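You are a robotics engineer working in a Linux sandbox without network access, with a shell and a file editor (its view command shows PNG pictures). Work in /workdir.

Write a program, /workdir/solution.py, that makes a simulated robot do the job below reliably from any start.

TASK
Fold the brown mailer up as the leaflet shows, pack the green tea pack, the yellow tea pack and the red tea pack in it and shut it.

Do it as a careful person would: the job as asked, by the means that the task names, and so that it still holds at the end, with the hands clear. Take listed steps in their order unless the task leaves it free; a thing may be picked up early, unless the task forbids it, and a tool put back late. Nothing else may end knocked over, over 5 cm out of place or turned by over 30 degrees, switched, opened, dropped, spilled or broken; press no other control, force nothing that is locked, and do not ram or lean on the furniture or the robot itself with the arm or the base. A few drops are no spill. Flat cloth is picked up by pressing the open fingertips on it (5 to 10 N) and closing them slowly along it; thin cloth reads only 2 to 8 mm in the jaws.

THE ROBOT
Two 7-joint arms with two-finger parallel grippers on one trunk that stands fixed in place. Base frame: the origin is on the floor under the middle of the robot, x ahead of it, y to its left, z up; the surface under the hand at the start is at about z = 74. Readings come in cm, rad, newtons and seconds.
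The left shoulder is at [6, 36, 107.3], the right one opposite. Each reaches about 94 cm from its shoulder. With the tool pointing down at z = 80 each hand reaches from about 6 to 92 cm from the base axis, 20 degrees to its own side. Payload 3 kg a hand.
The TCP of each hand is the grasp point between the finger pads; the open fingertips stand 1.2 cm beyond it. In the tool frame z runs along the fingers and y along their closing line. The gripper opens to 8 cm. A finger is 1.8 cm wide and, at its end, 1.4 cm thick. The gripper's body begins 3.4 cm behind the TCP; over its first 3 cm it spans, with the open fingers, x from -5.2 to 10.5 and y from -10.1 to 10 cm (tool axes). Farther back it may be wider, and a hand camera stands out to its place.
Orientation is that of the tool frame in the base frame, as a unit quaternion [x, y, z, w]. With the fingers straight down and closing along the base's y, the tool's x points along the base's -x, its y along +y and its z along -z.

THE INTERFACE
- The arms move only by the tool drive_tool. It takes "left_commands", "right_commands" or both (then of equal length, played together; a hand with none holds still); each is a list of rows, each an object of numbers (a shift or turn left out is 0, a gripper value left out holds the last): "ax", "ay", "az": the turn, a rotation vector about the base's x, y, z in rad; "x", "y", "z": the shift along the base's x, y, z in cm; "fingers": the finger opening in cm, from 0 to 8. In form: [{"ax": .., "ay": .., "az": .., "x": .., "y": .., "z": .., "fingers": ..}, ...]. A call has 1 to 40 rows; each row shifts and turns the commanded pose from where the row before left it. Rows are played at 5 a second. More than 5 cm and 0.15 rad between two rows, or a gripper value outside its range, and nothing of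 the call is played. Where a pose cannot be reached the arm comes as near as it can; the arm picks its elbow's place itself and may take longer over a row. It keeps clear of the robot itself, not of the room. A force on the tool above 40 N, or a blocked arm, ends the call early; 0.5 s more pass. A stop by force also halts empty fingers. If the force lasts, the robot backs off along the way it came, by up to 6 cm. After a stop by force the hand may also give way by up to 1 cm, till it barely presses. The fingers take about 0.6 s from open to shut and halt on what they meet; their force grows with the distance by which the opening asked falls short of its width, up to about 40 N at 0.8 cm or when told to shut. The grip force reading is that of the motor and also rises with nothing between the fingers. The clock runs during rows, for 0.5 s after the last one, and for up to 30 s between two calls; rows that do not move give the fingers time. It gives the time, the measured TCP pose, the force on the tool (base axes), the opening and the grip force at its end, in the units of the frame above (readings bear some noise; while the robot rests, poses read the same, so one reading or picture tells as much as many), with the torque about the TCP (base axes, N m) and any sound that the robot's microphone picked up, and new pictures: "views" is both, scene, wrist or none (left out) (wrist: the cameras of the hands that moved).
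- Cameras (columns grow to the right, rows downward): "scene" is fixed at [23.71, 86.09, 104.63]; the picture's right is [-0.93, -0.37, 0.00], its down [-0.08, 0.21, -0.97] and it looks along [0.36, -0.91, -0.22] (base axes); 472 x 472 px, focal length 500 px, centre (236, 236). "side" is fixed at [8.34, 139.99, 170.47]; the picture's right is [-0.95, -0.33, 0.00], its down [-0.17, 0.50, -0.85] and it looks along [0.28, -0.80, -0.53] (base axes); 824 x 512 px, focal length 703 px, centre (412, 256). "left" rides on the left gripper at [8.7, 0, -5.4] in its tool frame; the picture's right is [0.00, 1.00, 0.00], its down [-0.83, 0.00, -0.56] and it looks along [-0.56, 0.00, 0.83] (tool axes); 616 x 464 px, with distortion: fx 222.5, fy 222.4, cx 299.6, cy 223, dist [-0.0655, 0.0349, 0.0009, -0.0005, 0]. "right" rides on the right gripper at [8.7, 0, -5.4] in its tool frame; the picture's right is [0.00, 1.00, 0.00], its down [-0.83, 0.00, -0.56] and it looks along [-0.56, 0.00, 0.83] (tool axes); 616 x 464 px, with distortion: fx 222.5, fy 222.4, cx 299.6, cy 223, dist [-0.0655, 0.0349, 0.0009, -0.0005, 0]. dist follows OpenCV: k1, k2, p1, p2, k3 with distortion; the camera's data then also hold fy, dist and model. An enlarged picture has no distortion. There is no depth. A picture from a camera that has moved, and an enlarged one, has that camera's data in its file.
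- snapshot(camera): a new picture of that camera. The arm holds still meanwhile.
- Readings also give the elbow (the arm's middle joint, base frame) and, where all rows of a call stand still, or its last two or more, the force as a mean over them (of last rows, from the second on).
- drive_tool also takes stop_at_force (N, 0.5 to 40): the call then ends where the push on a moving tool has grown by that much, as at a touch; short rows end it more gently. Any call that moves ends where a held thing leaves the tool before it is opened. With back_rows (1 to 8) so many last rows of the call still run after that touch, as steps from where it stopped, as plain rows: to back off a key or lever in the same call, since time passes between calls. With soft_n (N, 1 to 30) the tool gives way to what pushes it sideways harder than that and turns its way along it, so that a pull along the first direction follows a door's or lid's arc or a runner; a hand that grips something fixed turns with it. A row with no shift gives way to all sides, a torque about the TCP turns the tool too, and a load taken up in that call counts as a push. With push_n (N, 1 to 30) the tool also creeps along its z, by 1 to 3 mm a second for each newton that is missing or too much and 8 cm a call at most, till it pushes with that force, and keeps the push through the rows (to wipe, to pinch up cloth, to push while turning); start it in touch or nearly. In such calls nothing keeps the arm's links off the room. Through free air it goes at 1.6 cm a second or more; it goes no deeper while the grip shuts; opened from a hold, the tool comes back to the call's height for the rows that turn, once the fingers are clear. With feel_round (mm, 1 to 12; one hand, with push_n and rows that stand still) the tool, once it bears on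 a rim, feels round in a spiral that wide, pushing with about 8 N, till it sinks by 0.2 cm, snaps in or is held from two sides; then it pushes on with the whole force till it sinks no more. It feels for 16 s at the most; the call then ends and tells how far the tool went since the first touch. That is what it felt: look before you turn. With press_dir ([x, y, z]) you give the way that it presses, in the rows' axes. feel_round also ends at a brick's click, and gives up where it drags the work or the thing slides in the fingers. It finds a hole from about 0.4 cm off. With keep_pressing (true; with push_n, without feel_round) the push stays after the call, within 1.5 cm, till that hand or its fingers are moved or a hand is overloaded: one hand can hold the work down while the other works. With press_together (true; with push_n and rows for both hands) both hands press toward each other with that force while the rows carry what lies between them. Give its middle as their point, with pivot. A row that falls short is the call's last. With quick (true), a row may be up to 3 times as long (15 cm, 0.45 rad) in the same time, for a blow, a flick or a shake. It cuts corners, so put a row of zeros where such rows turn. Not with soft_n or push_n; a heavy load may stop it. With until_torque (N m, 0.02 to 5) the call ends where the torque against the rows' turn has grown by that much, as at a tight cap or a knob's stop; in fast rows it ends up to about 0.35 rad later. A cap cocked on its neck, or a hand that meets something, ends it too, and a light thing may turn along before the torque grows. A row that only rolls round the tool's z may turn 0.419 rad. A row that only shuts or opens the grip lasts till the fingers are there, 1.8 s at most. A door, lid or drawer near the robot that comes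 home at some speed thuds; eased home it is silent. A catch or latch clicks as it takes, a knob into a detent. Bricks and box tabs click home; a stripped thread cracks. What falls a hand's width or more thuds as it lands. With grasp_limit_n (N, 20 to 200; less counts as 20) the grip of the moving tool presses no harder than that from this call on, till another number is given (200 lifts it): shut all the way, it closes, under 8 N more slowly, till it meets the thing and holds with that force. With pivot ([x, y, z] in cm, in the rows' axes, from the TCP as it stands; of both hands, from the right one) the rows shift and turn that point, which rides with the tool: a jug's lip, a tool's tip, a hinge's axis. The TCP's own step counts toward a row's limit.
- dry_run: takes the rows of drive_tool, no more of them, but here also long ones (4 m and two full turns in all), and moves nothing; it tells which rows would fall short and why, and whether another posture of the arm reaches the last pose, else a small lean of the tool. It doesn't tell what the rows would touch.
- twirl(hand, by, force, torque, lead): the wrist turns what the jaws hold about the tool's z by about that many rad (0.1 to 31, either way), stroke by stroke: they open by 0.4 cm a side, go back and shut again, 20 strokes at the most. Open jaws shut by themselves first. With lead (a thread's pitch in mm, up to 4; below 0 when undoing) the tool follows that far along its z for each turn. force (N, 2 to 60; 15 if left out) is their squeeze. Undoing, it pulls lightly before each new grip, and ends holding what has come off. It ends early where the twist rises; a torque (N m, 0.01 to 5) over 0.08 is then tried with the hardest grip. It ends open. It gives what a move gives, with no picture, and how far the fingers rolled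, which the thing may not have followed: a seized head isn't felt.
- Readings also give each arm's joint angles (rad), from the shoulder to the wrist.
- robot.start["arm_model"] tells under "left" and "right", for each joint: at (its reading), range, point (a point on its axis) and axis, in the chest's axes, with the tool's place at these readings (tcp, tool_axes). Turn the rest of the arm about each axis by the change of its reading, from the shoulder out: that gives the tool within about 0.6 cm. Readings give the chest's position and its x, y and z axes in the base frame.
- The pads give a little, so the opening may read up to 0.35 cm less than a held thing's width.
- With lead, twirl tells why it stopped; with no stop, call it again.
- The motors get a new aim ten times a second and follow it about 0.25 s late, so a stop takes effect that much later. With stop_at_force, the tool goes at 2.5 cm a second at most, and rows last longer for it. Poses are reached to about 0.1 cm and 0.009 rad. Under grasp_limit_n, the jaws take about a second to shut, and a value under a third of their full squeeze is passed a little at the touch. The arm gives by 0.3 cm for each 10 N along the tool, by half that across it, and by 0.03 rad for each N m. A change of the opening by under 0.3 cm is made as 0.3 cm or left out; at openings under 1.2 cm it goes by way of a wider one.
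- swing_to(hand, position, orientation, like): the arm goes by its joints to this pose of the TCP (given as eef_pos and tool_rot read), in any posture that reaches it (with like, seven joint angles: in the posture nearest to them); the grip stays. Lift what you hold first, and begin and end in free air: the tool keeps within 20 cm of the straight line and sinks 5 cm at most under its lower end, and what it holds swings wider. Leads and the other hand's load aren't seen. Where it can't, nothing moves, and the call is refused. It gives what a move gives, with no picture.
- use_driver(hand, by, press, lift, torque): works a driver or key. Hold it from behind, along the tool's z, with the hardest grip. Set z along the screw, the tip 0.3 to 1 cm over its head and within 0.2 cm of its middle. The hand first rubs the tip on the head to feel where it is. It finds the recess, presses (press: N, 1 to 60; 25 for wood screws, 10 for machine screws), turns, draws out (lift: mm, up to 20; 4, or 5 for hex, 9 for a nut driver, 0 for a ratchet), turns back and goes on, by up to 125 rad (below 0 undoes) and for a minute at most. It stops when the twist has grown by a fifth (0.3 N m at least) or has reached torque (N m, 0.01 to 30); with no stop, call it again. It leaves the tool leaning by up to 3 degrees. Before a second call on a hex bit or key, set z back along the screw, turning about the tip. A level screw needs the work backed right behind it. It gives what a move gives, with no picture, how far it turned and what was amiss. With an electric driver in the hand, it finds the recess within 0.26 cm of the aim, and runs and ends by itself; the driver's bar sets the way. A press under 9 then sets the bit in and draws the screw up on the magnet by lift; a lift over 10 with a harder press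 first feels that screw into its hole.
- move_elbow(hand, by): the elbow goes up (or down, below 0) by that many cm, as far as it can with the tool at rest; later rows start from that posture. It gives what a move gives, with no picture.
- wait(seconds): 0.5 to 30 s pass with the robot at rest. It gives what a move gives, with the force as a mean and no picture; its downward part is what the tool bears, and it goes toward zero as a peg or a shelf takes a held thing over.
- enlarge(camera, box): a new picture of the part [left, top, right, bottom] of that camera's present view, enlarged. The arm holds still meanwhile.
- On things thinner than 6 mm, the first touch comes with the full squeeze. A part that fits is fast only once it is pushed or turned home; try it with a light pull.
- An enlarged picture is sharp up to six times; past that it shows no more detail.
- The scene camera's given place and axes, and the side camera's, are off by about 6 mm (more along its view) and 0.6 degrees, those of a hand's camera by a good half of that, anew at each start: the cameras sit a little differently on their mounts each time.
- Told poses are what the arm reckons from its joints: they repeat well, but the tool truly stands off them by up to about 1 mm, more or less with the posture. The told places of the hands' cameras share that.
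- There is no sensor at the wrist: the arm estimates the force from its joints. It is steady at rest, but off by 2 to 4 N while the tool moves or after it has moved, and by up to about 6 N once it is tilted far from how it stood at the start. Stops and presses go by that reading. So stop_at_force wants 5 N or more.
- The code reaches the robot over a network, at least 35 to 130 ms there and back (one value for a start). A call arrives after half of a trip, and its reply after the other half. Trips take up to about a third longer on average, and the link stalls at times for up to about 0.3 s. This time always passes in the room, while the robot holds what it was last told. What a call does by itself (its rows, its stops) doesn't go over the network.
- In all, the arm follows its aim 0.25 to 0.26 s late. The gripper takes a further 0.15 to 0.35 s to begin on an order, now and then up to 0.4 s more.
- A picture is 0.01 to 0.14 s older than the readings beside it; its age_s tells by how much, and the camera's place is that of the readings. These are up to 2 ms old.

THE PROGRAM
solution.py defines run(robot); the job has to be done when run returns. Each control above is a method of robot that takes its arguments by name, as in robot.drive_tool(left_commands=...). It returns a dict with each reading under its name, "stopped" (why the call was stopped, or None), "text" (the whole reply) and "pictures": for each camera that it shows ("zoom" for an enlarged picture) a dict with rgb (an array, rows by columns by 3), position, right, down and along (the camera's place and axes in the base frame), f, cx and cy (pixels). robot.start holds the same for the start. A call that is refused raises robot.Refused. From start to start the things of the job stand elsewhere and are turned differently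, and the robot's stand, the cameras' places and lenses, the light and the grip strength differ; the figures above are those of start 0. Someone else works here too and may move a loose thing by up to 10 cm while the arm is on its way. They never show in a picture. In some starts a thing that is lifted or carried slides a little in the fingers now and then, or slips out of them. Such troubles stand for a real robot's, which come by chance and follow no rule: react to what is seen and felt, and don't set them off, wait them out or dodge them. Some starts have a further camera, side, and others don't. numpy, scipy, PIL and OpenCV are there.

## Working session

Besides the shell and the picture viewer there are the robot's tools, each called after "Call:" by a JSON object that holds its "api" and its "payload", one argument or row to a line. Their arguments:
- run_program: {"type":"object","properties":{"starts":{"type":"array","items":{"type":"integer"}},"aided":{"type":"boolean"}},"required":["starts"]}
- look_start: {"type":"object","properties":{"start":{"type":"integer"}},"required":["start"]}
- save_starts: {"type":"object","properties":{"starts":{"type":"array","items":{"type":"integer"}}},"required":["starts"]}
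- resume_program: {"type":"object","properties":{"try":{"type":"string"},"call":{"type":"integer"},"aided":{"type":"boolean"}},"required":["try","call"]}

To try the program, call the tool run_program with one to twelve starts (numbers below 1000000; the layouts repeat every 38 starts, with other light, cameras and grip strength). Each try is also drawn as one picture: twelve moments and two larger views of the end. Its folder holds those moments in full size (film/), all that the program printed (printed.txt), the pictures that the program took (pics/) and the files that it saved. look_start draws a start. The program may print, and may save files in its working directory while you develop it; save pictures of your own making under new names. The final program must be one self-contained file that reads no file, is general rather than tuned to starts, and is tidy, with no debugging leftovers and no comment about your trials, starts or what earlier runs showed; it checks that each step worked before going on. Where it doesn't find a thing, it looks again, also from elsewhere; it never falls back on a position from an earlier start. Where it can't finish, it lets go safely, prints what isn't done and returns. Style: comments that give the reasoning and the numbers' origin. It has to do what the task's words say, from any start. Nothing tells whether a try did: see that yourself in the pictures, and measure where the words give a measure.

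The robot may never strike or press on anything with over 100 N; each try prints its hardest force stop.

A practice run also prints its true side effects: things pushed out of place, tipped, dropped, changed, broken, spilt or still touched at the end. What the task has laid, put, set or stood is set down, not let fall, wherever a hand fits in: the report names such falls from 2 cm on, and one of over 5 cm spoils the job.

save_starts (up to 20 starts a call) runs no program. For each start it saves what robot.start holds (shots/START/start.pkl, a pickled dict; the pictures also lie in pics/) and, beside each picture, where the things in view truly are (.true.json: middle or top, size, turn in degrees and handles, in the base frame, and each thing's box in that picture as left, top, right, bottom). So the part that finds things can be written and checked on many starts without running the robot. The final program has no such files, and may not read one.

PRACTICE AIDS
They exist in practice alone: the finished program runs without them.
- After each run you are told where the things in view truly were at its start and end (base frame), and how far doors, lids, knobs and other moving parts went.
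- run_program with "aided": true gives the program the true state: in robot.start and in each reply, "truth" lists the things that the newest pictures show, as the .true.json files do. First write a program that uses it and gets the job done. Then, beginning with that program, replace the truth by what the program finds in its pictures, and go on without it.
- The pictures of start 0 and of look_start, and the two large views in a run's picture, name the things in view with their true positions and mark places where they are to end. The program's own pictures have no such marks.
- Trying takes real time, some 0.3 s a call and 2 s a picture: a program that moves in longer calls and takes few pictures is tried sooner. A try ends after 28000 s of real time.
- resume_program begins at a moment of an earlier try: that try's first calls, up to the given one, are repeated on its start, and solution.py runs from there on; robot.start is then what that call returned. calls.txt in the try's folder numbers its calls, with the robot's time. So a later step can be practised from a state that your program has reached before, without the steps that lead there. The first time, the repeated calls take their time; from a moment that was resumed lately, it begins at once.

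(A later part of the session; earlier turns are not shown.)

Call:
{"api": "run_program", "payload": {
  "starts": [1070,1071,1075,1081,1082,1085,1091,1048,1049,1050,1051,1052],
  "aided": false
}}

```text
start 1070: the program ran to its end; ended at 969 s after 478 calls; force stops 0; side effects: none; picture: runs/153_start1070/film.png
truly, at the start (base frame, cm): brown mailer middle [49.6, 1.2, 74.1], turned -103.0 degrees; green tea pack middle [72.7, 20.3, 75.5], turned -153.0 degrees; brown mailer inside top [50.0, 1.1, 74.3], turned -103.0 degrees; yellow tea pack middle [58.1, -29.8, 75.5], turned 71.0 degrees; red tea pack middle [75.8, -21.1, 75.5], turned -172.0 degrees; brown mailer left back ear middle [60.7, 11.1, 74.1], turned to 0.0 degrees (shut 90.0, open 0.0); brown mailer left inner wall middle [53.8, 19.9, 74.1], turned to 0.0 degrees (shut 90.0, open 0.0); brown mailer left wall top middle [53.1, 16.8, 74.1], turned to 0.0 degrees (shut 90.0, open 0.0); brown mailer left outer wall middle [52.4, 13.6, 74.1], turned to -0.0 degrees (shut 90.0, open 0.0); brown mailer right inner wall middle [45.3, -17.5, 74.1], turned to 0.0 degrees (shut 90.0, open 0.0); brown mailer left lid wing middle [69.1, 7.9, 74.1], turned to 0.0 degrees (shut 90.0, open 0.0); brown mailer right wall top middle [46.0, -14.4, 74.1], turned to 0.0 degrees (shut 90.0, open 0.0); brown mailer right outer wall middle [46.8, -11.2, 74.1], turned to -0.0 degrees (shut 90.0, open 0.0); brown mailer left front ear middle [43.8, 14.9, 74.1], turned to -0.0 degrees (shut 90.0, open 0.0); brown mailer right back ear middle [55.4, -12.5, 74.1], turned to 0.0 degrees (shut 90.0, open 0.0); brown mailer back wall middle [58.2, -0.7, 74.1], turned to -0.0 degrees (shut 90.0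, open 0.0)
truly, at the end (base frame, cm): brown mailer middle [53.0, 0.6, 74.1], turned -103.0 degrees; green tea pack middle [54.2, 6.1, 75.8], turned -103.0 degrees; brown mailer inside top [53.4, 0.5, 74.3], turned -103.0 degrees; yellow tea pack middle [53.2, 2.2, 75.8], turned 77.0 degrees; red tea pack middle [51.8, -3.5, 75.8], turned 76.0 degrees; brown mailer left wall top middle [55.2, 9.8, 80.0], turned to 88.1 degrees (shut 90.0, open 0.0); brown mailer right wall top middle [50.8, -8.7, 80.0], turned to 88.5 degrees (shut 90.0, open 0.0); brown mailer left front ear middle [52.0, 10.6, 77.0], turned to 89.5 degrees (shut 90.0, open 0.0); brown mailer left outer wall middle [55.3, 10.1, 77.1], turned to 89.5 degrees (shut 90.0, open 0.0); brown mailer right outer wall middle [50.7, -9.0, 77.1], turned to 89.5 degrees (shut 90.0, open 0.0); brown mailer left lid wing middle [55.0, 9.0, 77.6], turned to 91.4 degrees (shut 90.0, open 0.0); brown mailer left inner wall middle [55.1, 9.5, 77.1], turned to 91.2 degrees (shut 90.0, open 0.0); brown mailer right back ear middle [53.9, -9.4, 76.9], turned to 89.5 degrees (shut 90.0, open 0.0); brown mailer right lid wing middle [51.0, -7.9, 77.6], turned to 90.5 degrees (shut 90.0, open 0.0); brown mailer right inner wall middle [50.9, -8.3, 77.1], turned to 90.8 degrees (shut 90.0, open 0.0); brown mailer right front ear middle [47.6, -7.9, 77.0], turned to 89.5 degrees (shut 90.0, open 0.0)
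truly, parts that move: brown mailer left back ear turns from 90 (shut) to 0 (open) degrees: 0 at the start, 0 to 159.9 on the way, 89.5 at the end; brown mailer left inner wall turns from 90 (shut) to 0 (open) degrees: 0 at the start, 0 to 109.4 on the way, 91.2 at the end; brown mailer left wall top turns from 90 (shut) to 0 (open) degrees: 0 at the start, -0.1 to 98.1 on the way, 88.1 at the end; brown mailer left outer wall turns from 90 (shut) to 0 (open) degrees: -0 at the start, -0 to 90 on the way, 89.5 at the end; brown mailer right inner wall turns from 90 (shut) to 0 (open) degrees: 0 at the start, 0 to 110.7 on the way, 90.8 at the end; brown mailer left lid wing turns from 90 (shut) to 0 (open) degrees: 0 at the start, 0 to 156.3 on the way, 91.4 at the end; brown mailer right wall top turns from 90 (shut) to 0 (open) degrees: 0 at the start, 0 to 90.1 on the way, 88.5 at the end; brown mailer right outer wall turns from 90 (shut) to 0 (open) degrees: -0 at the start, -0 to 90.3 on the way, 89.5 at the end
Trying again, as stopped in row 4 (right hand): the force on the tool changed by as much as was asked; the commanded pose now lies on the row's line, as far along as the tool got.
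The mailer is folded, packed and shut.

start 1071: the program ran to its end; ended at 941 s after 468 calls; force stops 0; side effects: none; picture: runs/153_start1071/film.png
truly, at the start (base frame, cm): brown mailer middle [56.6, 20.5, 74.1], turned -152.0 degrees; green tea pack middle [63.1, 47.7, 75.5], turned 19.0 degrees; brown mailer inside top [56.8, 20.2, 74.3], turned -152.0 degrees; yellow tea pack middle [50.9, -13.9, 75.5], turned -92.0 degrees; red tea pack middle [69.1, -12.7, 75.5], turned 8.0 degrees; brown mailer front wall middle [52.5, 28.3, 74.1], turned to 0.0 degrees (shut 90.0, open 0.0); brown mailer right front ear middle [41.9, 22.4, 74.1], turned to -0.0 degrees (shut 90.0, open 0.0); brown mailer right outer wall middle [45.4, 14.5, 74.1], turned to -0.0 degrees (shut 90.0, open 0.0); brown mailer right lid wing middle [55.5, -0.1, 74.1], turned to 0.0 degrees (shut 90.0, open 0.0); brown mailer right wall top middle [42.6, 12.9, 74.1], turned to 0.0 degrees (shut 90.0, open 0.0); brown mailer right inner wall middle [39.8, 11.4, 74.1], turned to 0.0 degrees (shut 90.0, open 0.0); brown mailer left front ear middle [63.2, 33.9, 74.1], turned to -0.0 degrees (shut 90.0, open 0.0); brown mailer right back ear middle [50.1, 7.1, 74.1], turned to 0.0 degrees (shut 90.0, open 0.0); brown mailer back wall middle [60.8, 12.8, 74.1], turned to -0.0 degrees (shut 90.0, open 0.0); brown mailer lid middle [65.0, 5.2, 74.1], turned to -0.0 degrees (shut 90.0, open 0.0); brown mailer tuck flap middle [68.9, -2.1, 74.1], turned to -0.0 degrees (shut 90.0, open 0.0)
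truly, at the end (base frame, cm): brown mailer middle [53.1, -0.9, 74.1], turned -105.0 degrees; green tea pack middle [54.4, 4.7, 75.8], turned 75.0 degrees; brown mailer inside top [53.5, -1.0, 74.3], turned -105.0 degrees; yellow tea pack middle [53.6, 0.7, 75.8], turned -105.0 degrees; red tea pack middle [52.1, -5.0, 75.8], turned -105.0 degrees; brown mailer right wall top middle [50.6, -10.0, 80.0], turned to 88.3 degrees (shut 90.0, open 0.0); brown mailer left wall top middle [55.6, 8.3, 80.0], turned to 88.9 degrees (shut 90.0, open 0.0); brown mailer right outer wall middle [50.5, -10.4, 77.1], turned to 89.5 degrees (shut 90.0, open 0.0); brown mailer right back ear middle [53.7, -10.9, 76.9], turned to 89.5 degrees (shut 90.0, open 0.0); brown mailer right lid wing middle [50.8, -9.2, 77.6], turned to 91.6 degrees (shut 90.0, open 0.0); brown mailer right inner wall middle [50.7, -9.7, 77.1], turned to 91.0 degrees (shut 90.0, open 0.0); brown mailer right front ear middle [47.4, -9.1, 77.0], turned to 89.5 degrees (shut 90.0, open 0.0); brown mailer left front ear middle [52.4, 9.2, 77.0], turned to 89.5 degrees (shut 90.0, open 0.0); brown mailer left outer wall middle [55.7, 8.6, 77.1], turned to 89.5 degrees (shut 90.0, open 0.0); brown mailer left lid wing middle [55.4, 7.5, 77.6], turned to 91.0 degrees (shut 90.0, open 0.0); brown mailer left inner wall middle [55.5, 8.0, 77.1], turned to 90.4 degrees (shut 90.0, open 0.0)
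truly, parts that move: brown mailer front wall turns from 90 (shut) to 0 (open) degrees: 0 at the start, 0 to 91.8 on the way, 89.3 at the end; brown mailer right front ear turns from 90 (shut) to 0 (open) degrees: -0 at the start, -0 to 156.2 on the way, 89.5 at the end; brown mailer right outer wall turns from 90 (shut) to 0 (open) degrees: -0 at the start, -0 to 90 on the way, 89.5 at the end; brown mailer right lid wing turns from 90 (shut) to 0 (open) degrees: 0 at the start, 0 to 156.4 on the way, 91.6 at the end; brown mailer right wall top turns from 90 (shut) to 0 (open) degrees: 0 at the start, 0 to 90.1 on the way, 88.3 at the end; brown mailer right inner wall turns from 90 (shut) to 0 (open) degrees: 0 at the start, 0 to 111.5 on the way, 91 at the end; brown mailer left front ear turns from 90 (shut) to 0 (open) degrees: -0 at the start, -0.9 to 157.2 on the way, 89.5 at the end; brown mailer right back ear turns from 90 (shut) to 0 (open) degrees: 0 at the start, 0 to 154.5 on the way, 89.5 at the end
Trying again, as the right hand has not got the red pack by its middle.
The mailer is folded, packed and shut.

start 1075: the program ran to its end; ended at 926 s after 450 calls; force stops 0; side effects: none; picture: runs/153_start1075/film.png
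truly, at the start (base frame, cm): brown mailer middle [58.1, 1.6, 74.1], turned 131.0 degrees; green tea pack middle [70.6, 41.5, 75.5], turned -73.0 degrees; brown mailer inside top [57.8, 1.3, 74.3], turned 131.0 degrees; yellow tea pack middle [61.9, -24.0, 75.5], turned 62.0 degrees; red tea pack middle [85.5, -19.9, 75.5], turned -111.0 degrees; brown mailer right front ear middle [56.7, 16.4, 74.1], turned to -0.0 degrees (shut 90.0, open 0.0); brown mailer left back ear middle [59.4, -13.2, 74.1], turned to 0.0 degrees (shut 90.0, open 0.0); brown mailer left lid wing middle [51.9, -18.1, 74.1], turned to 0.0 degrees (shut 90.0, open 0.0); brown mailer left inner wall middle [70.6, -12.9, 74.1], turned to 0.0 degrees (shut 90.0, open 0.0); brown mailer left wall top middle [68.5, -10.5, 74.1], turned to 0.0 degrees (shut 90.0, open 0.0); brown mailer right inner wall middle [45.6, 16.1, 74.1], turned to 0.0 degrees (shut 90.0, open 0.0); brown mailer right wall top middle [47.6, 13.7, 74.1], turned to 0.0 degrees (shut 90.0, open 0.0); brown mailer left outer wall middle [66.4, -8.1, 74.1], turned to -0.0 degrees (shut 90.0, open 0.0); brown mailer right outer wall middle [49.8, 11.2, 74.1], turned to -0.0 degrees (shut 90.0, open 0.0); brown mailer front wall middle [64.7, 7.3, 74.1], turned to 0.0 degrees (shut 90.0, open 0.0); brown mailer back wall middle [51.4, -4.2, 74.1], turned to -0.0 degrees (shut 90.0, open 0.0)
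truly, at the end (base frame, cm): brown mailer middle [53.5, -0.5, 74.1], turned -106.0 degrees; green tea pack middle [54.8, 5.2, 75.8], turned -105.0 degrees; brown mailer inside top [53.9, -0.6, 74.3], turned -106.0 degrees; yellow tea pack middle [53.9, 1.3, 75.8], turned 75.0 degrees; red tea pack middle [52.4, -4.5, 75.8], turned -106.0 degrees; brown mailer right wall top middle [51.0, -9.7, 80.0], turned to 88.7 degrees (shut 90.0, open 0.0); brown mailer left wall top middle [56.1, 8.7, 80.0], turned to 89.1 degrees (shut 90.0, open 0.0); brown mailer right outer wall middle [50.9, -10.0, 77.1], turned to 89.5 degrees (shut 90.0, open 0.0); brown mailer right back ear middle [54.1, -10.5, 76.9], turned to 89.5 degrees (shut 90.0, open 0.0); brown mailer right lid wing middle [51.2, -8.8, 77.6], turned to 92.1 degrees (shut 90.0, open 0.0); brown mailer right inner wall middle [51.1, -9.3, 77.1], turned to 90.6 degrees (shut 90.0, open 0.0); brown mailer left front ear middle [52.9, 9.5, 77.0], turned to 89.5 degrees (shut 90.0, open 0.0); brown mailer right front ear middle [47.8, -8.8, 77.0], turned to 89.5 degrees (shut 90.0, open 0.0); brown mailer left outer wall middle [56.2, 9.0, 77.1], turned to 89.5 degrees (shut 90.0, open 0.0); brown mailer left lid wing middle [55.8, 7.7, 77.6], turned to 94.6 degrees (shut 90.0, open 0.0); brown mailer left inner wall middle [56.0, 8.3, 77.1], turned to 90.2 degrees (shut 90.0, open 0.0)
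truly, parts that move: brown mailer right front ear turns from 90 (shut) to 0 (open) degrees: -0 at the start, -0 to 155.1 on the way, 89.5 at the end; brown mailer left back ear turns from 90 (shut) to 0 (open) degrees: 0 at the start, 0 to 158.2 on the way, 89.5 at the end; brown mailer left lid wing turns from 90 (shut) to 0 (open) degrees: 0 at the start, 0 to 161.7 on the way, 94.6 at the end; brown mailer left inner wall turns from 90 (shut) to 0 (open) degrees: 0 at the start, 0 to 108.3 on the way, 90.2 at the end; brown mailer left wall top turns from 90 (shut) to 0 (open) degrees: 0 at the start, 0 to 99.1 on the way, 89.1 at the end; brown mailer right inner wall turns from 90 (shut) to 0 (open) degrees: 0 at the start, 0 to 111.2 on the way, 90.6 at the end; brown mailer right wall top turns from 90 (shut) to 0 (open) degrees: 0 at the start, 0 to 90.2 on the way, 88.7 at the end; brown mailer left outer wall turns from 90 (shut) to 0 (open) degrees: -0 at the start, -0 to 90.5 on the way, 89.5 at the end
The mailer is folded, packed and shut.

start 1081: the program ran to its end; ended at 897 s after 451 calls; force stops 0; side effects: none; picture: runs/153_start1081/film.png
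truly, at the start (base frame, cm): brown mailer middle [50.2, 6.8, 74.1], turned -86.0 degrees; green tea pack middle [48.0, 37.8, 75.5], turned -171.0 degrees; brown mailer inside top [50.6, 6.8, 74.3], turned -86.0 degrees; yellow tea pack middle [64.1, -25.7, 75.5], turned 89.0 degrees; red tea pack middle [67.5, -16.0, 75.5], turned -171.0 degrees; brown mailer left wall top middle [49.1, 22.7, 74.1], turned to 0.0 degrees (shut 90.0, open 0.0); brown mailer left outer wall middle [49.3, 19.5, 74.1], turned to -0.0 degrees (shut 90.0, open 0.0); brown mailer left inner wall middle [48.9, 25.9, 74.1], turned to 0.0 degrees (shut 90.0, open 0.0); brown mailer left front ear middle [40.7, 18.2, 74.1], turned to -0.0 degrees (shut 90.0, open 0.0); brown mailer left back ear middle [58.0, 19.4, 74.1], turned to 0.0 degrees (shut 90.0, open 0.0); brown mailer front wall middle [41.5, 6.1, 74.1], turned to 0.0 degrees (shut 90.0, open 0.0); brown mailer back wall middle [59.0, 7.4, 74.1], turned to -0.0 degrees (shut 90.0, open 0.0); brown mailer left lid wing middle [67.0, 18.8, 74.1], turned to 0.0 degrees (shut 90.0, open 0.0); brown mailer right inner wall middle [51.6, -12.4, 74.1], turned to 0.0 degrees (shut 90.0, open 0.0); brown mailer right wall top middle [51.4, -9.2, 74.1], turned to 0.0 degrees (shut 90.0, open 0.0); brown mailer right back ear middle [59.7, -4.7, 74.1], turned to 0.0 degrees (shut 90.0, open 0.0)
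truly, at the end (base frame, cm): brown mailer middle [52.2, -0.1, 74.1], turned -104.0 degrees; green tea pack middle [53.5, 5.4, 75.8], turned -104.0 degrees; brown mailer inside top [52.6, -0.2, 74.3], turned -104.0 degrees; yellow tea pack middle [52.4, 1.6, 75.8], turned 76.0 degrees; red tea pack middle [50.9, -3.8, 75.8], turned 76.0 degrees; brown mailer right wall top middle [49.9, -9.4, 80.0], turned to 89.6 degrees (shut 90.0, open 0.0); brown mailer left wall top middle [54.4, 9.1, 80.0], turned to 89.0 degrees (shut 90.0, open 0.0); brown mailer right outer wall middle [49.8, -9.7, 77.1], turned to 89.5 degrees (shut 90.0, open 0.0); brown mailer left front ear middle [51.2, 9.9, 77.0], turned to 89.5 degrees (shut 90.0, open 0.0); brown mailer right back ear middle [53.0, -10.1, 76.9], turned to 89.5 degrees (shut 90.0, open 0.0); brown mailer right lid wing middle [50.1, -8.5, 77.8], turned to 93.0 degrees (shut 90.0, open 0.0); brown mailer right inner wall middle [50.0, -9.0, 77.1], turned to 89.7 degrees (shut 90.0, open 0.0); brown mailer left outer wall middle [54.5, 9.4, 77.1], turned to 89.5 degrees (shut 90.0, open 0.0); brown mailer left lid wing middle [54.2, 8.3, 77.8], turned to 91.5 degrees (shut 90.0, open 0.0); brown mailer right front ear middle [46.7, -8.6, 77.0], turned to 89.5 degrees (shut 90.0, open 0.0); brown mailer left inner wall middle [54.4, 8.7, 77.1], turned to 90.3 degrees (shut 90.0, open 0.0)
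truly, parts that move: brown mailer left wall top turns from 90 (shut) to 0 (open) degrees: 0 at the start, 0 to 98.2 on the way, 89 at the end; brown mailer left outer wall turns from 90 (shut) to 0 (open) degrees: -0 at the start, -0 to 90.1 on the way, 89.5 at the end; brown mailer left inner wall turns from 90 (shut) to 0 (open) degrees: 0 at the start, 0 to 100.1 on the way, 90.3 at the end; brown mailer left front ear turns from 90 (shut) to 0 (open) degrees: -0 at the start, -1 to 155.9 on the way, 89.5 at the end; brown mailer left back ear turns from 90 (shut) to 0 (open) degrees: 0 at the start, 0 to 158.4 on the way, 89.5 at the end; brown mailer front wall turns from 90 (shut) to 0 (open) degrees: 0 at the start, -0.3 to 91.9 on the way, 89.3 at the end; brown mailer back wall turns from 90 (shut) to 0 (open) degrees: -0 at the start, -0 to 91.3 on the way, 91.1 at the end; brown mailer left lid wing turns from 90 (shut) to 0 (open) degrees: 0 at the start, 0 to 156.3 on the way, 91.5 at the end
The mailer is folded, packed and shut.

start 1082: the program ran to its end; ended at 913 s after 452 calls; force stops 0; side effects: none; picture: runs/153_start1082/film.png
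truly, at the start (base frame, cm): brown mailer middle [55.4, -2.9, 74.1], turned -88.0 degrees; green tea pack middle [71.9, 24.2, 75.5], turned -17.0 degrees; brown mailer inside top [55.8, -2.9, 74.3], turned -88.0 degrees; yellow tea pack middle [80.5, -32.2, 75.5], turned 80.0 degrees; red tea pack middle [70.2, -40.5, 75.5], turned 92.0 degrees; brown mailer right inner wall middle [56.1, -22.1, 74.1], turned to 0.0 degrees (shut 90.0, open 0.0); brown mailer right front ear middle [47.1, -15.3, 74.1], turned to -0.0 degrees (shut 90.0, open 0.0); brown mailer left wall top middle [54.8, 13.0, 74.1], turned to 0.0 degrees (shut 90.0, open 0.0); brown mailer right wall top middle [55.9, -18.9, 74.1], turned to 0.0 degrees (shut 90.0, open 0.0); brown mailer left outer wall middle [54.9, 9.8, 74.1], turned to -0.0 degrees (shut 90.0, open 0.0); brown mailer left inner wall middle [54.7, 16.2, 74.1], turned to 0.0 degrees (shut 90.0, open 0.0); brown mailer left back ear middle [63.6, 9.5, 74.1], turned to 0.0 degrees (shut 90.0, open 0.0); brown mailer right outer wall middle [55.8, -15.7, 74.1], turned to -0.0 degrees (shut 90.0, open 0.0); brown mailer left front ear middle [46.3, 8.9, 74.1], turned to -0.0 degrees (shut 90.0, open 0.0); brown mailer left lid wing middle [72.5, 8.5, 74.1], turned to 0.0 degrees (shut 90.0, open 0.0); brown mailer back wall middle [64.2, -2.6, 74.1], turned to -0.0 degrees (shut 90.0, open 0.0)
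truly, at the end (base frame, cm): brown mailer middle [53.6, -0.9, 74.1], turned -105.0 degrees; green tea pack middle [55.3, 4.5, 75.8], turned 75.0 degrees; brown mailer inside top [54.0, -1.0, 74.3], turned -105.0 degrees; yellow tea pack middle [54.1, 0.6, 75.8], turned 75.0 degrees; red tea pack middle [52.5, -5.0, 75.8], turned 75.0 degrees; brown mailer right wall top middle [51.1, -10.1, 80.0], turned to 88.1 degrees (shut 90.0, open 0.0); brown mailer left wall top middle [56.1, 8.3, 80.0], turned to 89.0 degrees (shut 90.0, open 0.0); brown mailer right outer wall middle [51.0, -10.4, 77.1], turned to 89.5 degrees (shut 90.0, open 0.0); brown mailer right lid wing middle [51.2, -9.1, 77.9], turned to 94.5 degrees (shut 90.0, open 0.0); brown mailer right back ear middle [54.2, -10.9, 76.9], turned to 89.5 degrees (shut 90.0, open 0.0); brown mailer right inner wall middle [51.2, -9.7, 77.1], turned to 91.1 degrees (shut 90.0, open 0.0); brown mailer right front ear middle [47.9, -9.2, 77.0], turned to 89.5 degrees (shut 90.0, open 0.0); brown mailer left front ear middle [52.9, 9.2, 77.0], turned to 89.5 degrees (shut 90.0, open 0.0); brown mailer left outer wall middle [56.2, 8.6, 77.1], turned to 89.5 degrees (shut 90.0, open 0.0); brown mailer left lid wing middle [55.7, 7.4, 77.9], turned to 93.3 degrees (shut 90.0, open 0.0); brown mailer left inner wall middle [56.0, 8.0, 77.1], turned to 90.3 degrees (shut 90.0, open 0.0)
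truly, parts that move: brown mailer right inner wall turns from 90 (shut) to 0 (open) degrees: 0 at the start, 0 to 111.5 on the way, 91.1 at the end; brown mailer right front ear turns from 90 (shut) to 0 (open) degrees: -0 at the start, -0 to 156.3 on the way, 89.5 at the end; brown mailer left wall top turns from 90 (shut) to 0 (open) degrees: 0 at the start, 0 to 99.3 on the way, 89 at the end; brown mailer right wall top turns from 90 (shut) to 0 (open) degrees: 0 at the start, 0 to 89.9 on the way, 88.1 at the end; brown mailer left outer wall turns from 90 (shut) to 0 (open) degrees: -0 at the start, -0 to 90.5 on the way, 89.5 at the end; brown mailer left inner wall turns from 90 (shut) to 0 (open) degrees: 0 at the start, 0 to 105.4 on the way, 90.3 at the end; brown mailer left back ear turns from 90 (shut) to 0 (open) degrees: 0 at the start, 0 to 157.1 on the way, 89.5 at the end; brown mailer right outer wall turns from 90 (shut) to 0 (open) degrees: -0 at the start, -0 to 90.3 on the way, 89.5 at the end
The mailer is folded, packed and shut.

start 1085: the program ran to its end; ended at 880 s after 434 calls; force stops 0; side effects: none; picture: runs/153_start1085/film.png
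truly, at the start (base frame, cm): brown mailer middle [50.9, 2.2, 74.1], turned -85.0 degrees; green tea pack middle [63.6, 34.4, 75.5], turned 176.0 degrees; brown mailer inside top [51.3, 2.2, 74.3], turned -85.0 degrees; yellow tea pack middle [56.8, -32.9, 75.5], turned 111.0 degrees; red tea pack middle [71.9, -18.0, 75.5], turned -33.0 degrees; brown mailer right inner wall middle [52.4, -16.9, 74.1], turned to 0.0 degrees (shut 90.0, open 0.0); brown mailer right wall top middle [52.2, -13.8, 74.1], turned to 0.0 degrees (shut 90.0, open 0.0); brown mailer right outer wall middle [51.9, -10.5, 74.1], turned to -0.0 degrees (shut 90.0, open 0.0); brown mailer right back ear middle [60.5, -9.2, 74.1], turned to 0.0 degrees (shut 90.0, open 0.0); brown mailer right front ear middle [43.2, -10.6, 74.1], turned to -0.0 degrees (shut 90.0, open 0.0); brown mailer left inner wall middle [49.4, 21.3, 74.1], turned to 0.0 degrees (shut 90.0, open 0.0); brown mailer left wall top middle [49.7, 18.1, 74.1], turned to 0.0 degrees (shut 90.0, open 0.0); brown mailer left outer wall middle [49.9, 14.9, 74.1], turned to -0.0 degrees (shut 90.0, open 0.0); brown mailer left back ear middle [58.6, 14.9, 74.1], turned to 0.0 degrees (shut 90.0, open 0.0); brown mailer right lid wing middle [69.3, -7.3, 74.1], turned to 0.0 degrees (shut 90.0, open 0.0); brown mailer left front ear middle [41.3, 13.6, 74.1], turned to -0.0 degrees (shut 90.0, open 0.0)
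truly, at the end (base frame, cm): brown mailer middle [54.1, -0.3, 74.1], turned -103.0 degrees; green tea pack middle [55.4, 5.6, 75.8], turned -103.0 degrees; brown mailer inside top [54.5, -0.3, 74.3], turned -103.0 degrees; yellow tea pack middle [54.1, 1.7, 75.8], turned 77.0 degrees; red tea pack middle [52.8, -4.0, 75.8], turned -103.0 degrees; brown mailer right wall top middle [51.9, -9.5, 80.0], turned to 89.1 degrees (shut 90.0, open 0.0); brown mailer left wall top middle [56.3, 9.0, 80.0], turned to 88.3 degrees (shut 90.0, open 0.0); brown mailer right outer wall middle [51.8, -9.8, 77.1], turned to 89.5 degrees (shut 90.0, open 0.0); brown mailer right lid wing middle [52.1, -8.6, 77.8], turned to 92.9 degrees (shut 90.0, open 0.0); brown mailer right back ear middle [55.1, -10.3, 76.9], turned to 89.5 degrees (shut 90.0, open 0.0); brown mailer left front ear middle [53.1, 9.8, 76.9], turned to 89.5 degrees (shut 90.0, open 0.0); brown mailer right inner wall middle [52.0, -9.1, 77.1], turned to 90.2 degrees (shut 90.0, open 0.0); brown mailer right front ear middle [48.7, -8.7, 76.9], turned to 89.5 degrees (shut 90.0, open 0.0); brown mailer left outer wall middle [56.4, 9.3, 77.1], turned to 89.5 degrees (shut 90.0, open 0.0); brown mailer left lid wing middle [56.1, 8.1, 77.8], turned to 92.2 degrees (shut 90.0, open 0.0); brown mailer left inner wall middle [56.2, 8.6, 77.1], turned to 91.0 degrees (shut 90.0, open 0.0)
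truly, parts that move: brown mailer right inner wall turns from 90 (shut) to 0 (open) degrees: 0 at the start, 0 to 111.6 on the way, 90.2 at the end; brown mailer right wall top turns from 90 (shut) to 0 (open) degrees: 0 at the start, 0 to 90.2 on the way, 89.1 at the end; brown mailer right outer wall turns from 90 (shut) to 0 (open) degrees: -0 at the start, -0 to 90.3 on the way, 89.5 at the end; brown mailer right back ear turns from 90 (shut) to 0 (open) degrees: 0 at the start, 0 to 156 on the way, 89.5 at the end; brown mailer right front ear turns from 90 (shut) to 0 (open) degrees: -0 at the start, -0 to 155.7 on the way, 89.5 at the end; brown mailer left inner wall turns from 90 (shut) to 0 (open) degrees: 0 at the start, 0 to 108.7 on the way, 91 at the end; brown mailer left wall top turns from 90 (shut) to 0 (open) degrees: 0 at the start, 0 to 98.1 on the way, 88.3 at the end; brown mailer left outer wall turns from 90 (shut) to 0 (open) degrees: -0 at the start, -0 to 89.9 on the way, 89.5 at the end
The mailer is folded, packed and shut.

start 1091: the program ran to its end; ended at 916 s after 451 calls; force stops 0; side effects: none; picture: runs/153_start1091/film.png
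truly, at the start (base frame, cm): brown mailer middle [53.3, 11.5, 74.1], turned -120.0 degrees; green tea pack middle [46.9, 40.8, 75.5], turned 48.0 degrees; brown mailer inside top [53.7, 11.3, 74.3], turned -120.0 degrees; yellow tea pack middle [58.0, -15.5, 75.5], turned 157.0 degrees; red tea pack middle [75.4, -13.8, 75.5], turned 70.0 degrees; brown mailer left front ear middle [51.9, 26.3, 74.1], turned to -0.0 degrees (shut 90.0, open 0.0); brown mailer right inner wall middle [43.7, -5.1, 74.1], turned to 0.0 degrees (shut 90.0, open 0.0); brown mailer right back ear middle [54.7, -3.4, 74.1], turned to 0.0 degrees (shut 90.0, open 0.0); brown mailer front wall middle [45.8, 15.9, 74.1], turned to 0.0 degrees (shut 90.0, open 0.0); brown mailer right wall top middle [45.3, -2.4, 74.1], turned to 0.0 degrees (shut 90.0, open 0.0); brown mailer right lid wing middle [63.1, -6.8, 74.1], turned to 0.0 degrees (shut 90.0, open 0.0); brown mailer right outer wall middle [46.9, 0.4, 74.1], turned to -0.0 degrees (shut 90.0, open 0.0); brown mailer left outer wall middle [59.8, 22.5, 74.1], turned to -0.0 degrees (shut 90.0, open 0.0); brown mailer left wall top middle [61.4, 25.3, 74.1], turned to 0.0 degrees (shut 90.0, open 0.0); brown mailer left inner wall middle [63.0, 28.0, 74.1], turned to 0.0 degrees (shut 90.0, open 0.0); brown mailer right front ear middle [39.8, 5.4, 74.1], turned to -0.0 degrees (shut 90.0, open 0.0)
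truly, at the end (base frame, cm): brown mailer middle [53.6, -0.1, 74.1], turned -106.0 degrees; green tea pack middle [55.0, 5.5, 75.8], turned 74.0 degrees; red tea pack middle [52.4, -4.1, 75.8], turned 74.0 degrees; brown mailer right wall top middle [51.0, -9.3, 80.0], turned to 88.7 degrees (shut 90.0, open 0.0); brown mailer left wall top middle [56.2, 9.0, 80.0], turned to 88.6 degrees (shut 90.0, open 0.0); brown mailer right outer wall middle [51.0, -9.6, 77.1], turned to 89.5 degrees (shut 90.0, open 0.0); brown mailer left front ear middle [53.0, 9.9, 77.0], turned to 89.5 degrees (shut 90.0, open 0.0); brown mailer right back ear middle [54.2, -10.2, 76.9], turned to 89.5 degrees (shut 90.0, open 0.0); brown mailer right lid wing middle [51.3, -8.4, 77.6], turned to 93.8 degrees (shut 90.0, open 0.0); brown mailer right inner wall middle [51.1, -8.9, 77.1], turned to 90.6 degrees (shut 90.0, open 0.0); brown mailer right front ear middle [47.8, -8.4, 77.0], turned to 89.5 degrees (shut 90.0, open 0.0); brown mailer left outer wall middle [56.3, 9.3, 77.1], turned to 89.5 degrees (shut 90.0, open 0.0); brown mailer left lid wing middle [56.0, 8.2, 77.6], turned to 91.4 degrees (shut 90.0, open 0.0); brown mailer left inner wall middle [56.1, 8.7, 77.1], turned to 90.7 degrees (shut 90.0, open 0.0); brown mailer left back ear middle [59.3, 8.1, 76.9], turned to 89.5 degrees (shut 90.0, open 0.0); brown mailer lid middle [53.7, -0.1, 79.7], turned to 91.2 degrees (shut 90.0, open 0.0)
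truly, parts that move: brown mailer left front ear turns from 90 (shut) to 0 (open) degrees: -0 at the start, -0.7 to 158.1 on the way, 89.5 at the end; brown mailer right inner wall turns from 90 (shut) to 0 (open) degrees: 0 at the start, 0 to 111.7 on the way, 90.6 at the end; brown mailer right back ear turns from 90 (shut) to 0 (open) degrees: 0 at the start, 0 to 155.1 on the way, 89.5 at the end; brown mailer front wall turns from 90 (shut) to 0 (open) degrees: 0 at the start, 0 to 91.9 on the way, 89.3 at the end; brown mailer right wall top turns from 90 (shut) to 0 (open) degrees: 0 at the start, 0 to 90.2 on the way, 88.7 at the end; brown mailer right lid wing turns from 90 (shut) to 0 (open) degrees: 0 at the start, 0 to 159.9 on the way, 93.8 at the end; brown mailer right outer wall turns from 90 (shut) to 0 (open) degrees: -0 at the start, -0 to 90.3 on the way, 89.5 at the end; brown mailer left outer wall turns from 90 (shut) to 0 (open) degrees: -0 at the start, -0 to 90.3 on the way, 89.5 at the end
The mailer is folded, packed and shut.

start 1048: the program ran to its end; ended at 891 s after 450 calls; force stops 0; side effects: none; picture: runs/153_start1048/film.png
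truly, at the start (base frame, cm): brown mailer middle [51.4, -3.3, 74.1], turned -96.0 degrees; green tea pack middle [74.6, 15.4, 75.5], turned 50.0 degrees; brown mailer inside top [51.8, -3.3, 74.3], turned -96.0 degrees; yellow tea pack middle [62.4, -28.5, 75.5], turned 13.0 degrees; red tea pack middle [72.8, -30.9, 75.5], turned -13.0 degrees; brown mailer left wall top middle [53.1, 12.6, 74.1], turned to 0.0 degrees (shut 90.0, open 0.0); brown mailer left outer wall middle [52.7, 9.4, 74.1], turned to -0.0 degrees (shut 90.0, open 0.0); brown mailer left inner wall middle [53.4, 15.8, 74.1], turned to 0.0 degrees (shut 90.0, open 0.0); brown mailer left front ear middle [44.1, 9.7, 74.1], turned to -0.0 degrees (shut 90.0, open 0.0); brown mailer left back ear middle [61.3, 7.9, 74.1], turned to 0.0 degrees (shut 90.0, open 0.0); brown mailer front wall middle [42.7, -2.4, 74.1], turned to 0.0 degrees (shut 90.0, open 0.0); brown mailer back wall middle [60.2, -4.2, 74.1], turned to -0.0 degrees (shut 90.0, open 0.0); brown mailer left lid wing middle [70.0, 5.7, 74.1], turned to 0.0 degrees (shut 90.0, open 0.0); brown mailer right inner wall middle [49.4, -22.3, 74.1], turned to 0.0 degrees (shut 90.0, open 0.0); brown mailer right wall top middle [49.8, -19.2, 74.1], turned to 0.0 degrees (shut 90.0, open 0.0); brown mailer right outer wall middle [50.1, -16.0, 74.1], turned to -0.0 degrees (shut 90.0, open 0.0)
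truly, at the end (base frame, cm): brown mailer middle [54.2, -0.7, 74.1], turned -104.0 degrees; green tea pack middle [55.4, 5.0, 75.8], turned 76.0 degrees; brown mailer inside top [54.6, -0.8, 74.3], turned -104.0 degrees; yellow tea pack middle [54.5, 1.0, 75.8], turned -105.0 degrees; red tea pack middle [52.9, -4.8, 75.8], turned -105.0 degrees; brown mailer right wall top middle [51.9, -10.0, 80.0], turned to 89.1 degrees (shut 90.0, open 0.0); brown mailer left wall top middle [56.5, 8.5, 80.0], turned to 88.6 degrees (shut 90.0, open 0.0); brown mailer right outer wall middle [51.8, -10.3, 77.1], turned to 89.5 degrees (shut 90.0, open 0.0); brown mailer right lid wing middle [52.0, -9.1, 77.7], turned to 92.2 degrees (shut 90.0, open 0.0); brown mailer right back ear middle [55.0, -10.8, 76.9], turned to 89.5 degrees (shut 90.0, open 0.0); brown mailer right inner wall middle [52.0, -9.6, 77.1], turned to 90.2 degrees (shut 90.0, open 0.0); brown mailer right front ear middle [48.6, -9.1, 77.0], turned to 89.5 degrees (shut 90.0, open 0.0); brown mailer left front ear middle [53.3, 9.3, 77.0], turned to 89.5 degrees (shut 90.0, open 0.0); brown mailer left outer wall middle [56.6, 8.8, 77.1], turned to 89.5 degrees (shut 90.0, open 0.0); brown mailer left lid wing middle [56.2, 7.6, 77.7], turned to 93.2 degrees (shut 90.0, open 0.0); brown mailer left inner wall middle [56.4, 8.1, 77.1], turned to 90.7 degrees (shut 90.0, open 0.0)
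truly, parts that move: brown mailer left wall top turns from 90 (shut) to 0 (open) degrees: 0 at the start, 0 to 98.1 on the way, 88.6 at the end; brown mailer left outer wall turns from 90 (shut) to 0 (open) degrees: -0 at the start, -0 to 90 on the way, 89.5 at the end; brown mailer left inner wall turns from 90 (shut) to 0 (open) degrees: 0 at the start, 0 to 108.7 on the way, 90.7 at the end; brown mailer left front ear turns from 90 (shut) to 0 (open) degrees: -0 at the start, -1.1 to 159.2 on the way, 89.5 at the end; brown mailer left back ear turns from 90 (shut) to 0 (open) degrees: 0 at the start, 0 to 157.5 on the way, 89.5 at the end; brown mailer front wall turns from 90 (shut) to 0 (open) degrees: 0 at the start, -0.2 to 91.7 on the way, 89.1 at the end; brown mailer back wall turns from 90 (shut) to 0 (open) degrees: -0 at the start, -0 to 91.3 on the way, 91.2 at the end; brown mailer left lid wing turns from 90 (shut) to 0 (open) degrees: 0 at the start, 0 to 159.3 on the way, 93.2 at the end
The mailer is folded, packed and shut.

start 1049: the program ran to its end; ended at 933 s after 467 calls; force stops 0; side effects: none; picture: runs/153_start1049/film.png
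truly, at the start (base frame, cm): brown mailer middle [54.0, 4.5, 74.1], turned -132.0 degrees; green tea pack middle [58.3, 32.3, 75.5], turned 11.0 degrees; brown mailer inside top [54.3, 4.2, 74.3], turned -132.0 degrees; yellow tea pack middle [55.8, -24.0, 75.5], turned -166.0 degrees; red tea pack middle [65.9, -26.9, 75.5], turned -118.0 degrees; brown mailer right lid wing middle [59.7, -15.4, 74.1], turned to 0.0 degrees (shut 90.0, open 0.0); brown mailer tuck flap middle [73.0, -12.9, 74.1], turned to -0.0 degrees (shut 90.0, open 0.0); brown mailer left front ear middle [55.7, 19.2, 74.1], turned to -0.0 degrees (shut 90.0, open 0.0); brown mailer left outer wall middle [62.6, 13.9, 74.1], turned to -0.0 degrees (shut 90.0, open 0.0); brown mailer left wall top middle [64.8, 16.3, 74.1], turned to 0.0 degrees (shut 90.0, open 0.0); brown mailer lid middle [66.9, -7.3, 74.1], turned to -0.0 degrees (shut 90.0, open 0.0); brown mailer left inner wall middle [66.9, 18.6, 74.1], turned to 0.0 degrees (shut 90.0, open 0.0); brown mailer right back ear middle [52.2, -10.3, 74.1], turned to 0.0 degrees (shut 90.0, open 0.0); brown mailer front wall middle [47.5, 10.4, 74.1], turned to 0.0 degrees (shut 90.0, open 0.0); brown mailer left back ear middle [68.6, 7.6, 74.1], turned to 0.0 degrees (shut 90.0, open 0.0); brown mailer back wall middle [60.5, -1.5, 74.1], turned to -0.0 degrees (shut 90.0, open 0.0)
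truly, at the end (base frame, cm): brown mailer middle [54.7, -0.9, 74.1], turned -107.0 degrees; green tea pack middle [56.5, 4.7, 75.8], turned 73.0 degrees; brown mailer inside top [55.1, -1.0, 74.3], turned -107.0 degrees; yellow tea pack middle [55.3, 0.8, 75.8], turned 73.0 degrees; red tea pack middle [53.6, -4.8, 75.8], turned -108.0 degrees; brown mailer right wall top middle [51.9, -10.0, 80.0], turned to 88.3 degrees (shut 90.0, open 0.0); brown mailer left wall top middle [57.5, 8.2, 80.0], turned to 89.5 degrees (shut 90.0, open 0.0); brown mailer right outer wall middle [51.8, -10.3, 77.1], turned to 89.5 degrees (shut 90.0, open 0.0); brown mailer right back ear middle [55.0, -10.9, 76.9], turned to 89.5 degrees (shut 90.0, open 0.0); brown mailer right lid wing middle [52.1, -9.1, 77.7], turned to 91.6 degrees (shut 90.0, open 0.0); brown mailer right inner wall middle [52.0, -9.6, 77.1], turned to 91.0 degrees (shut 90.0, open 0.0); brown mailer right front ear middle [48.7, -9.0, 77.0], turned to 89.5 degrees (shut 90.0, open 0.0); brown mailer left front ear middle [54.3, 9.2, 77.0], turned to 89.5 degrees (shut 90.0, open 0.0); brown mailer left outer wall middle [57.6, 8.5, 77.1], turned to 89.5 degrees (shut 90.0, open 0.0); brown mailer left lid wing middle [57.2, 7.4, 77.7], turned to 92.4 degrees (shut 90.0, open 0.0); brown mailer left inner wall middle [57.4, 7.9, 77.1], turned to 89.8 degrees (shut 90.0, open 0.0)
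truly, parts that move: brown mailer right lid wing turns from 90 (shut) to 0 (open) degrees: 0 at the start, 0 to 156.8 on the way, 91.6 at the end; brown mailer tuck flap turns from 90 (shut) to 0 (open) degrees: -0 at the start, -0.8 to 114.7 on the way, 89.3 at the end; brown mailer left front ear turns from 90 (shut) to 0 (open) degrees: -0 at the start, -0.9 to 157.7 on the way, 89.5 at the end; brown mailer left outer wall turns from 90 (shut) to 0 (open) degrees: -0 at the start, -0 to 90.2 on the way, 89.5 at the end; brown mailer left wall top turns from 90 (shut) to 0 (open) degrees: 0 at the start, 0 to 98.2 on the way, 89.5 at the end; brown mailer lid turns from 90 (shut) to 0 (open) degrees: -0 at the start, -1.4 to 90.3 on the way, 90.3 at the end; brown mailer left inner wall turns from 90 (shut) to 0 (open) degrees: 0 at the start, 0 to 103.6 on the way, 89.8 at the end; brown mailer right back ear turns from 90 (shut) to 0 (open) degrees: 0 at the start, 0 to 154.4 on the way, 89.5 at the end
The mailer is folded, packed and shut.

start 1050: the program ran to its end; ended at 914 s after 435 calls; force stops 0; side effects: none; picture: runs/153_start1050/film.png
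truly, at the start (base frame, cm): brown mailer middle [56.9, -5.8, 74.1], turned -62.0 degrees; green tea pack middle [61.7, 24.4, 75.5], turned 136.0 degrees; brown mailer inside top [57.2, -5.6, 74.3], turned -62.0 degrees; yellow tea pack middle [52.8, -44.8, 75.5], turned 75.0 degrees; red tea pack middle [56.9, -33.5, 75.5], turned -172.0 degrees; brown mailer left back ear middle [58.7, 9.0, 74.1], turned to 0.0 degrees (shut 90.0, open 0.0); brown mailer left outer wall middle [50.8, 5.4, 74.1], turned to -0.0 degrees (shut 90.0, open 0.0); brown mailer left wall top middle [49.3, 8.3, 74.1], turned to 0.0 degrees (shut 90.0, open 0.0); brown mailer left inner wall middle [47.7, 11.1, 74.1], turned to 0.0 degrees (shut 90.0, open 0.0); brown mailer left lid wing middle [67.2, 12.1, 74.1], turned to 0.0 degrees (shut 90.0, open 0.0); brown mailer back wall middle [64.6, -1.6, 74.1], turned to -0.0 degrees (shut 90.0, open 0.0); brown mailer left front ear middle [43.5, 0.7, 74.1], turned to -0.0 degrees (shut 90.0, open 0.0); brown mailer lid middle [72.2, 2.5, 74.1], turned to -0.0 degrees (shut 90.0, open 0.0); brown mailer front wall middle [49.2, -9.9, 74.1], turned to 0.0 degrees (shut 90.0, open 0.0); brown mailer tuck flap middle [79.5, 6.5, 74.1], turned to -0.0 degrees (shut 90.0, open 0.0); brown mailer right back ear middle [70.3, -12.3, 74.1], turned to 0.0 degrees (shut 90.0, open 0.0)
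truly, at the end (base frame, cm): brown mailer middle [53.7, -0.4, 74.1], turned -104.0 degrees; green tea pack middle [55.1, 5.3, 75.8], turned 76.0 degrees; brown mailer inside top [54.1, -0.5, 74.3], turned -104.0 degrees; yellow tea pack middle [53.8, 1.4, 75.8], turned 76.0 degrees; red tea pack middle [52.3, -4.4, 75.8], turned 76.0 degrees; brown mailer right wall top middle [51.3, -9.6, 80.0], turned to 88.7 degrees (shut 90.0, open 0.0); brown mailer left wall top middle [56.1, 8.8, 80.0], turned to 88.0 degrees (shut 90.0, open 0.0); brown mailer right outer wall middle [51.3, -10.0, 77.1], turned to 89.5 degrees (shut 90.0, open 0.0); brown mailer right back ear middle [54.5, -10.4, 76.9], turned to 89.5 degrees (shut 90.0, open 0.0); brown mailer right lid wing middle [51.6, -8.7, 77.6], turned to 93.6 degrees (shut 90.0, open 0.0); brown mailer right inner wall middle [51.4, -9.3, 77.1], turned to 90.6 degrees (shut 90.0, open 0.0); brown mailer left front ear middle [52.8, 9.6, 77.0], turned to 89.5 degrees (shut 90.0, open 0.0); brown mailer right front ear middle [48.1, -8.8, 77.0], turned to 89.5 degrees (shut 90.0, open 0.0); brown mailer left outer wall middle [56.1, 9.1, 77.1], turned to 89.5 degrees (shut 90.0, open 0.0); brown mailer left lid wing middle [55.8, 7.9, 77.6], turned to 92.9 degrees (shut 90.0, open 0.0); brown mailer left inner wall middle [56.0, 8.4, 77.1], turned to 91.3 degrees (shut 90.0, open 0.0)
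truly, parts that move: brown mailer left back ear turns from 90 (shut) to 0 (open) degrees: 0 at the start, 0 to 158.5 on the way, 89.5 at the end; brown mailer left outer wall turns from 90 (shut) to 0 (open) degrees: -0 at the start, -0 to 90.2 on the way, 89.5 at the end; brown mailer left wall top turns from 90 (shut) to 0 (open) degrees: 0 at the start, 0 to 92.4 on the way, 88 at the end; brown mailer left inner wall turns from 90 (shut) to 0 (open) degrees: 0 at the start, 0 to 108.8 on the way, 91.3 at the end; brown mailer left lid wing turns from 90 (shut) to 0 (open) degrees: 0 at the start, 0 to 158.4 on the way, 92.9 at the end; brown mailer back wall turns from 90 (shut) to 0 (open) degrees: -0 at the start, -0 to 91.3 on the way, 91.1 at the end; brown mailer left front ear turns from 90 (shut) to 0 (open) degrees: -0 at the start, -0.7 to 157.8 on the way, 89.5 at the end; brown mailer lid turns from 90 (shut) to 0 (open) degrees: -0 at the start, -1.6 to 90.8 on the way, 90.8 at the end
The mailer is folded, packed and shut.

start 1051: the program ran to its end; ended at 893 s after 434 calls; force stops 0; side effects: none; picture: runs/153_start1051/film.png
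truly, at the start (base frame, cm): brown mailer middle [67.9, 4.2, 74.1], turned 43.0 degrees; green tea pack middle [77.0, 38.4, 75.5], turned 80.0 degrees; brown mailer inside top [67.6, 4.5, 74.3], turned 43.0 degrees; yellow tea pack middle [74.7, -24.5, 75.5], turned -57.0 degrees; red tea pack middle [65.8, -36.4, 75.5], turned -91.0 degrees; brown mailer lid middle [55.9, 16.8, 74.1], turned to -0.0 degrees (shut 90.0, open 0.0); brown mailer tuck flap middle [50.2, 22.8, 74.1], turned to -0.0 degrees (shut 90.0, open 0.0); brown mailer right lid wing middle [63.7, 24.4, 74.1], turned to 0.0 degrees (shut 90.0, open 0.0); brown mailer back wall middle [61.8, 10.6, 74.1], turned to -0.0 degrees (shut 90.0, open 0.0); brown mailer left lid wing middle [48.0, 9.5, 74.1], turned to 0.0 degrees (shut 90.0, open 0.0); brown mailer right back ear middle [70.7, 18.8, 74.1], turned to 0.0 degrees (shut 90.0, open 0.0); brown mailer left inner wall middle [54.0, -9.0, 74.1], turned to 0.0 degrees (shut 90.0, open 0.0); brown mailer left back ear middle [53.2, 2.1, 74.1], turned to 0.0 degrees (shut 90.0, open 0.0); brown mailer left wall top middle [56.3, -6.8, 74.1], turned to 0.0 degrees (shut 90.0, open 0.0); brown mailer left front ear middle [65.1, -10.4, 74.1], turned to -0.0 degrees (shut 90.0, open 0.0); brown mailer left outer wall middle [58.7, -4.6, 74.1], turned to -0.0 degrees (shut 90.0, open 0.0)
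truly, at the end (base frame, cm): brown mailer middle [59.6, -0.1, 74.1], turned -105.0 degrees; green tea pack middle [60.9, 5.5, 75.8], turned 76.0 degrees; brown mailer inside top [60.0, -0.3, 74.3], turned -105.0 degrees; yellow tea pack middle [59.7, 1.6, 75.8], turned -104.0 degrees; red tea pack middle [58.1, -4.1, 75.8], turned -104.0 degrees; brown mailer right wall top middle [57.2, -9.4, 80.0], turned to 87.9 degrees (shut 90.0, open 0.0); brown mailer left wall top middle [62.0, 9.1, 80.0], turned to 87.3 degrees (shut 90.0, open 0.0); brown mailer right outer wall middle [57.1, -9.7, 77.1], turned to 89.5 degrees (shut 90.0, open 0.0); brown mailer right lid wing middle [57.3, -8.4, 77.8], turned to 93.1 degrees (shut 90.0, open 0.0); brown mailer right front ear middle [54.0, -8.5, 76.9], turned to 89.5 degrees (shut 90.0, open 0.0); brown mailer left front ear middle [58.8, 9.9, 76.9], turned to 89.5 degrees (shut 90.0, open 0.0); brown mailer right inner wall middle [57.3, -9.0, 77.1], turned to 91.3 degrees (shut 90.0, open 0.0); brown mailer right back ear middle [60.3, -10.2, 76.9], turned to 89.5 degrees (shut 90.0, open 0.0); brown mailer left outer wall middle [62.1, 9.4, 77.1], turned to 89.5 degrees (shut 90.0, open 0.0); brown mailer left lid wing middle [61.7, 8.2, 77.8], turned to 92.9 degrees (shut 90.0, open 0.0); brown mailer left inner wall middle [61.9, 8.7, 77.1], turned to 92.0 degrees (shut 90.0, open 0.0)
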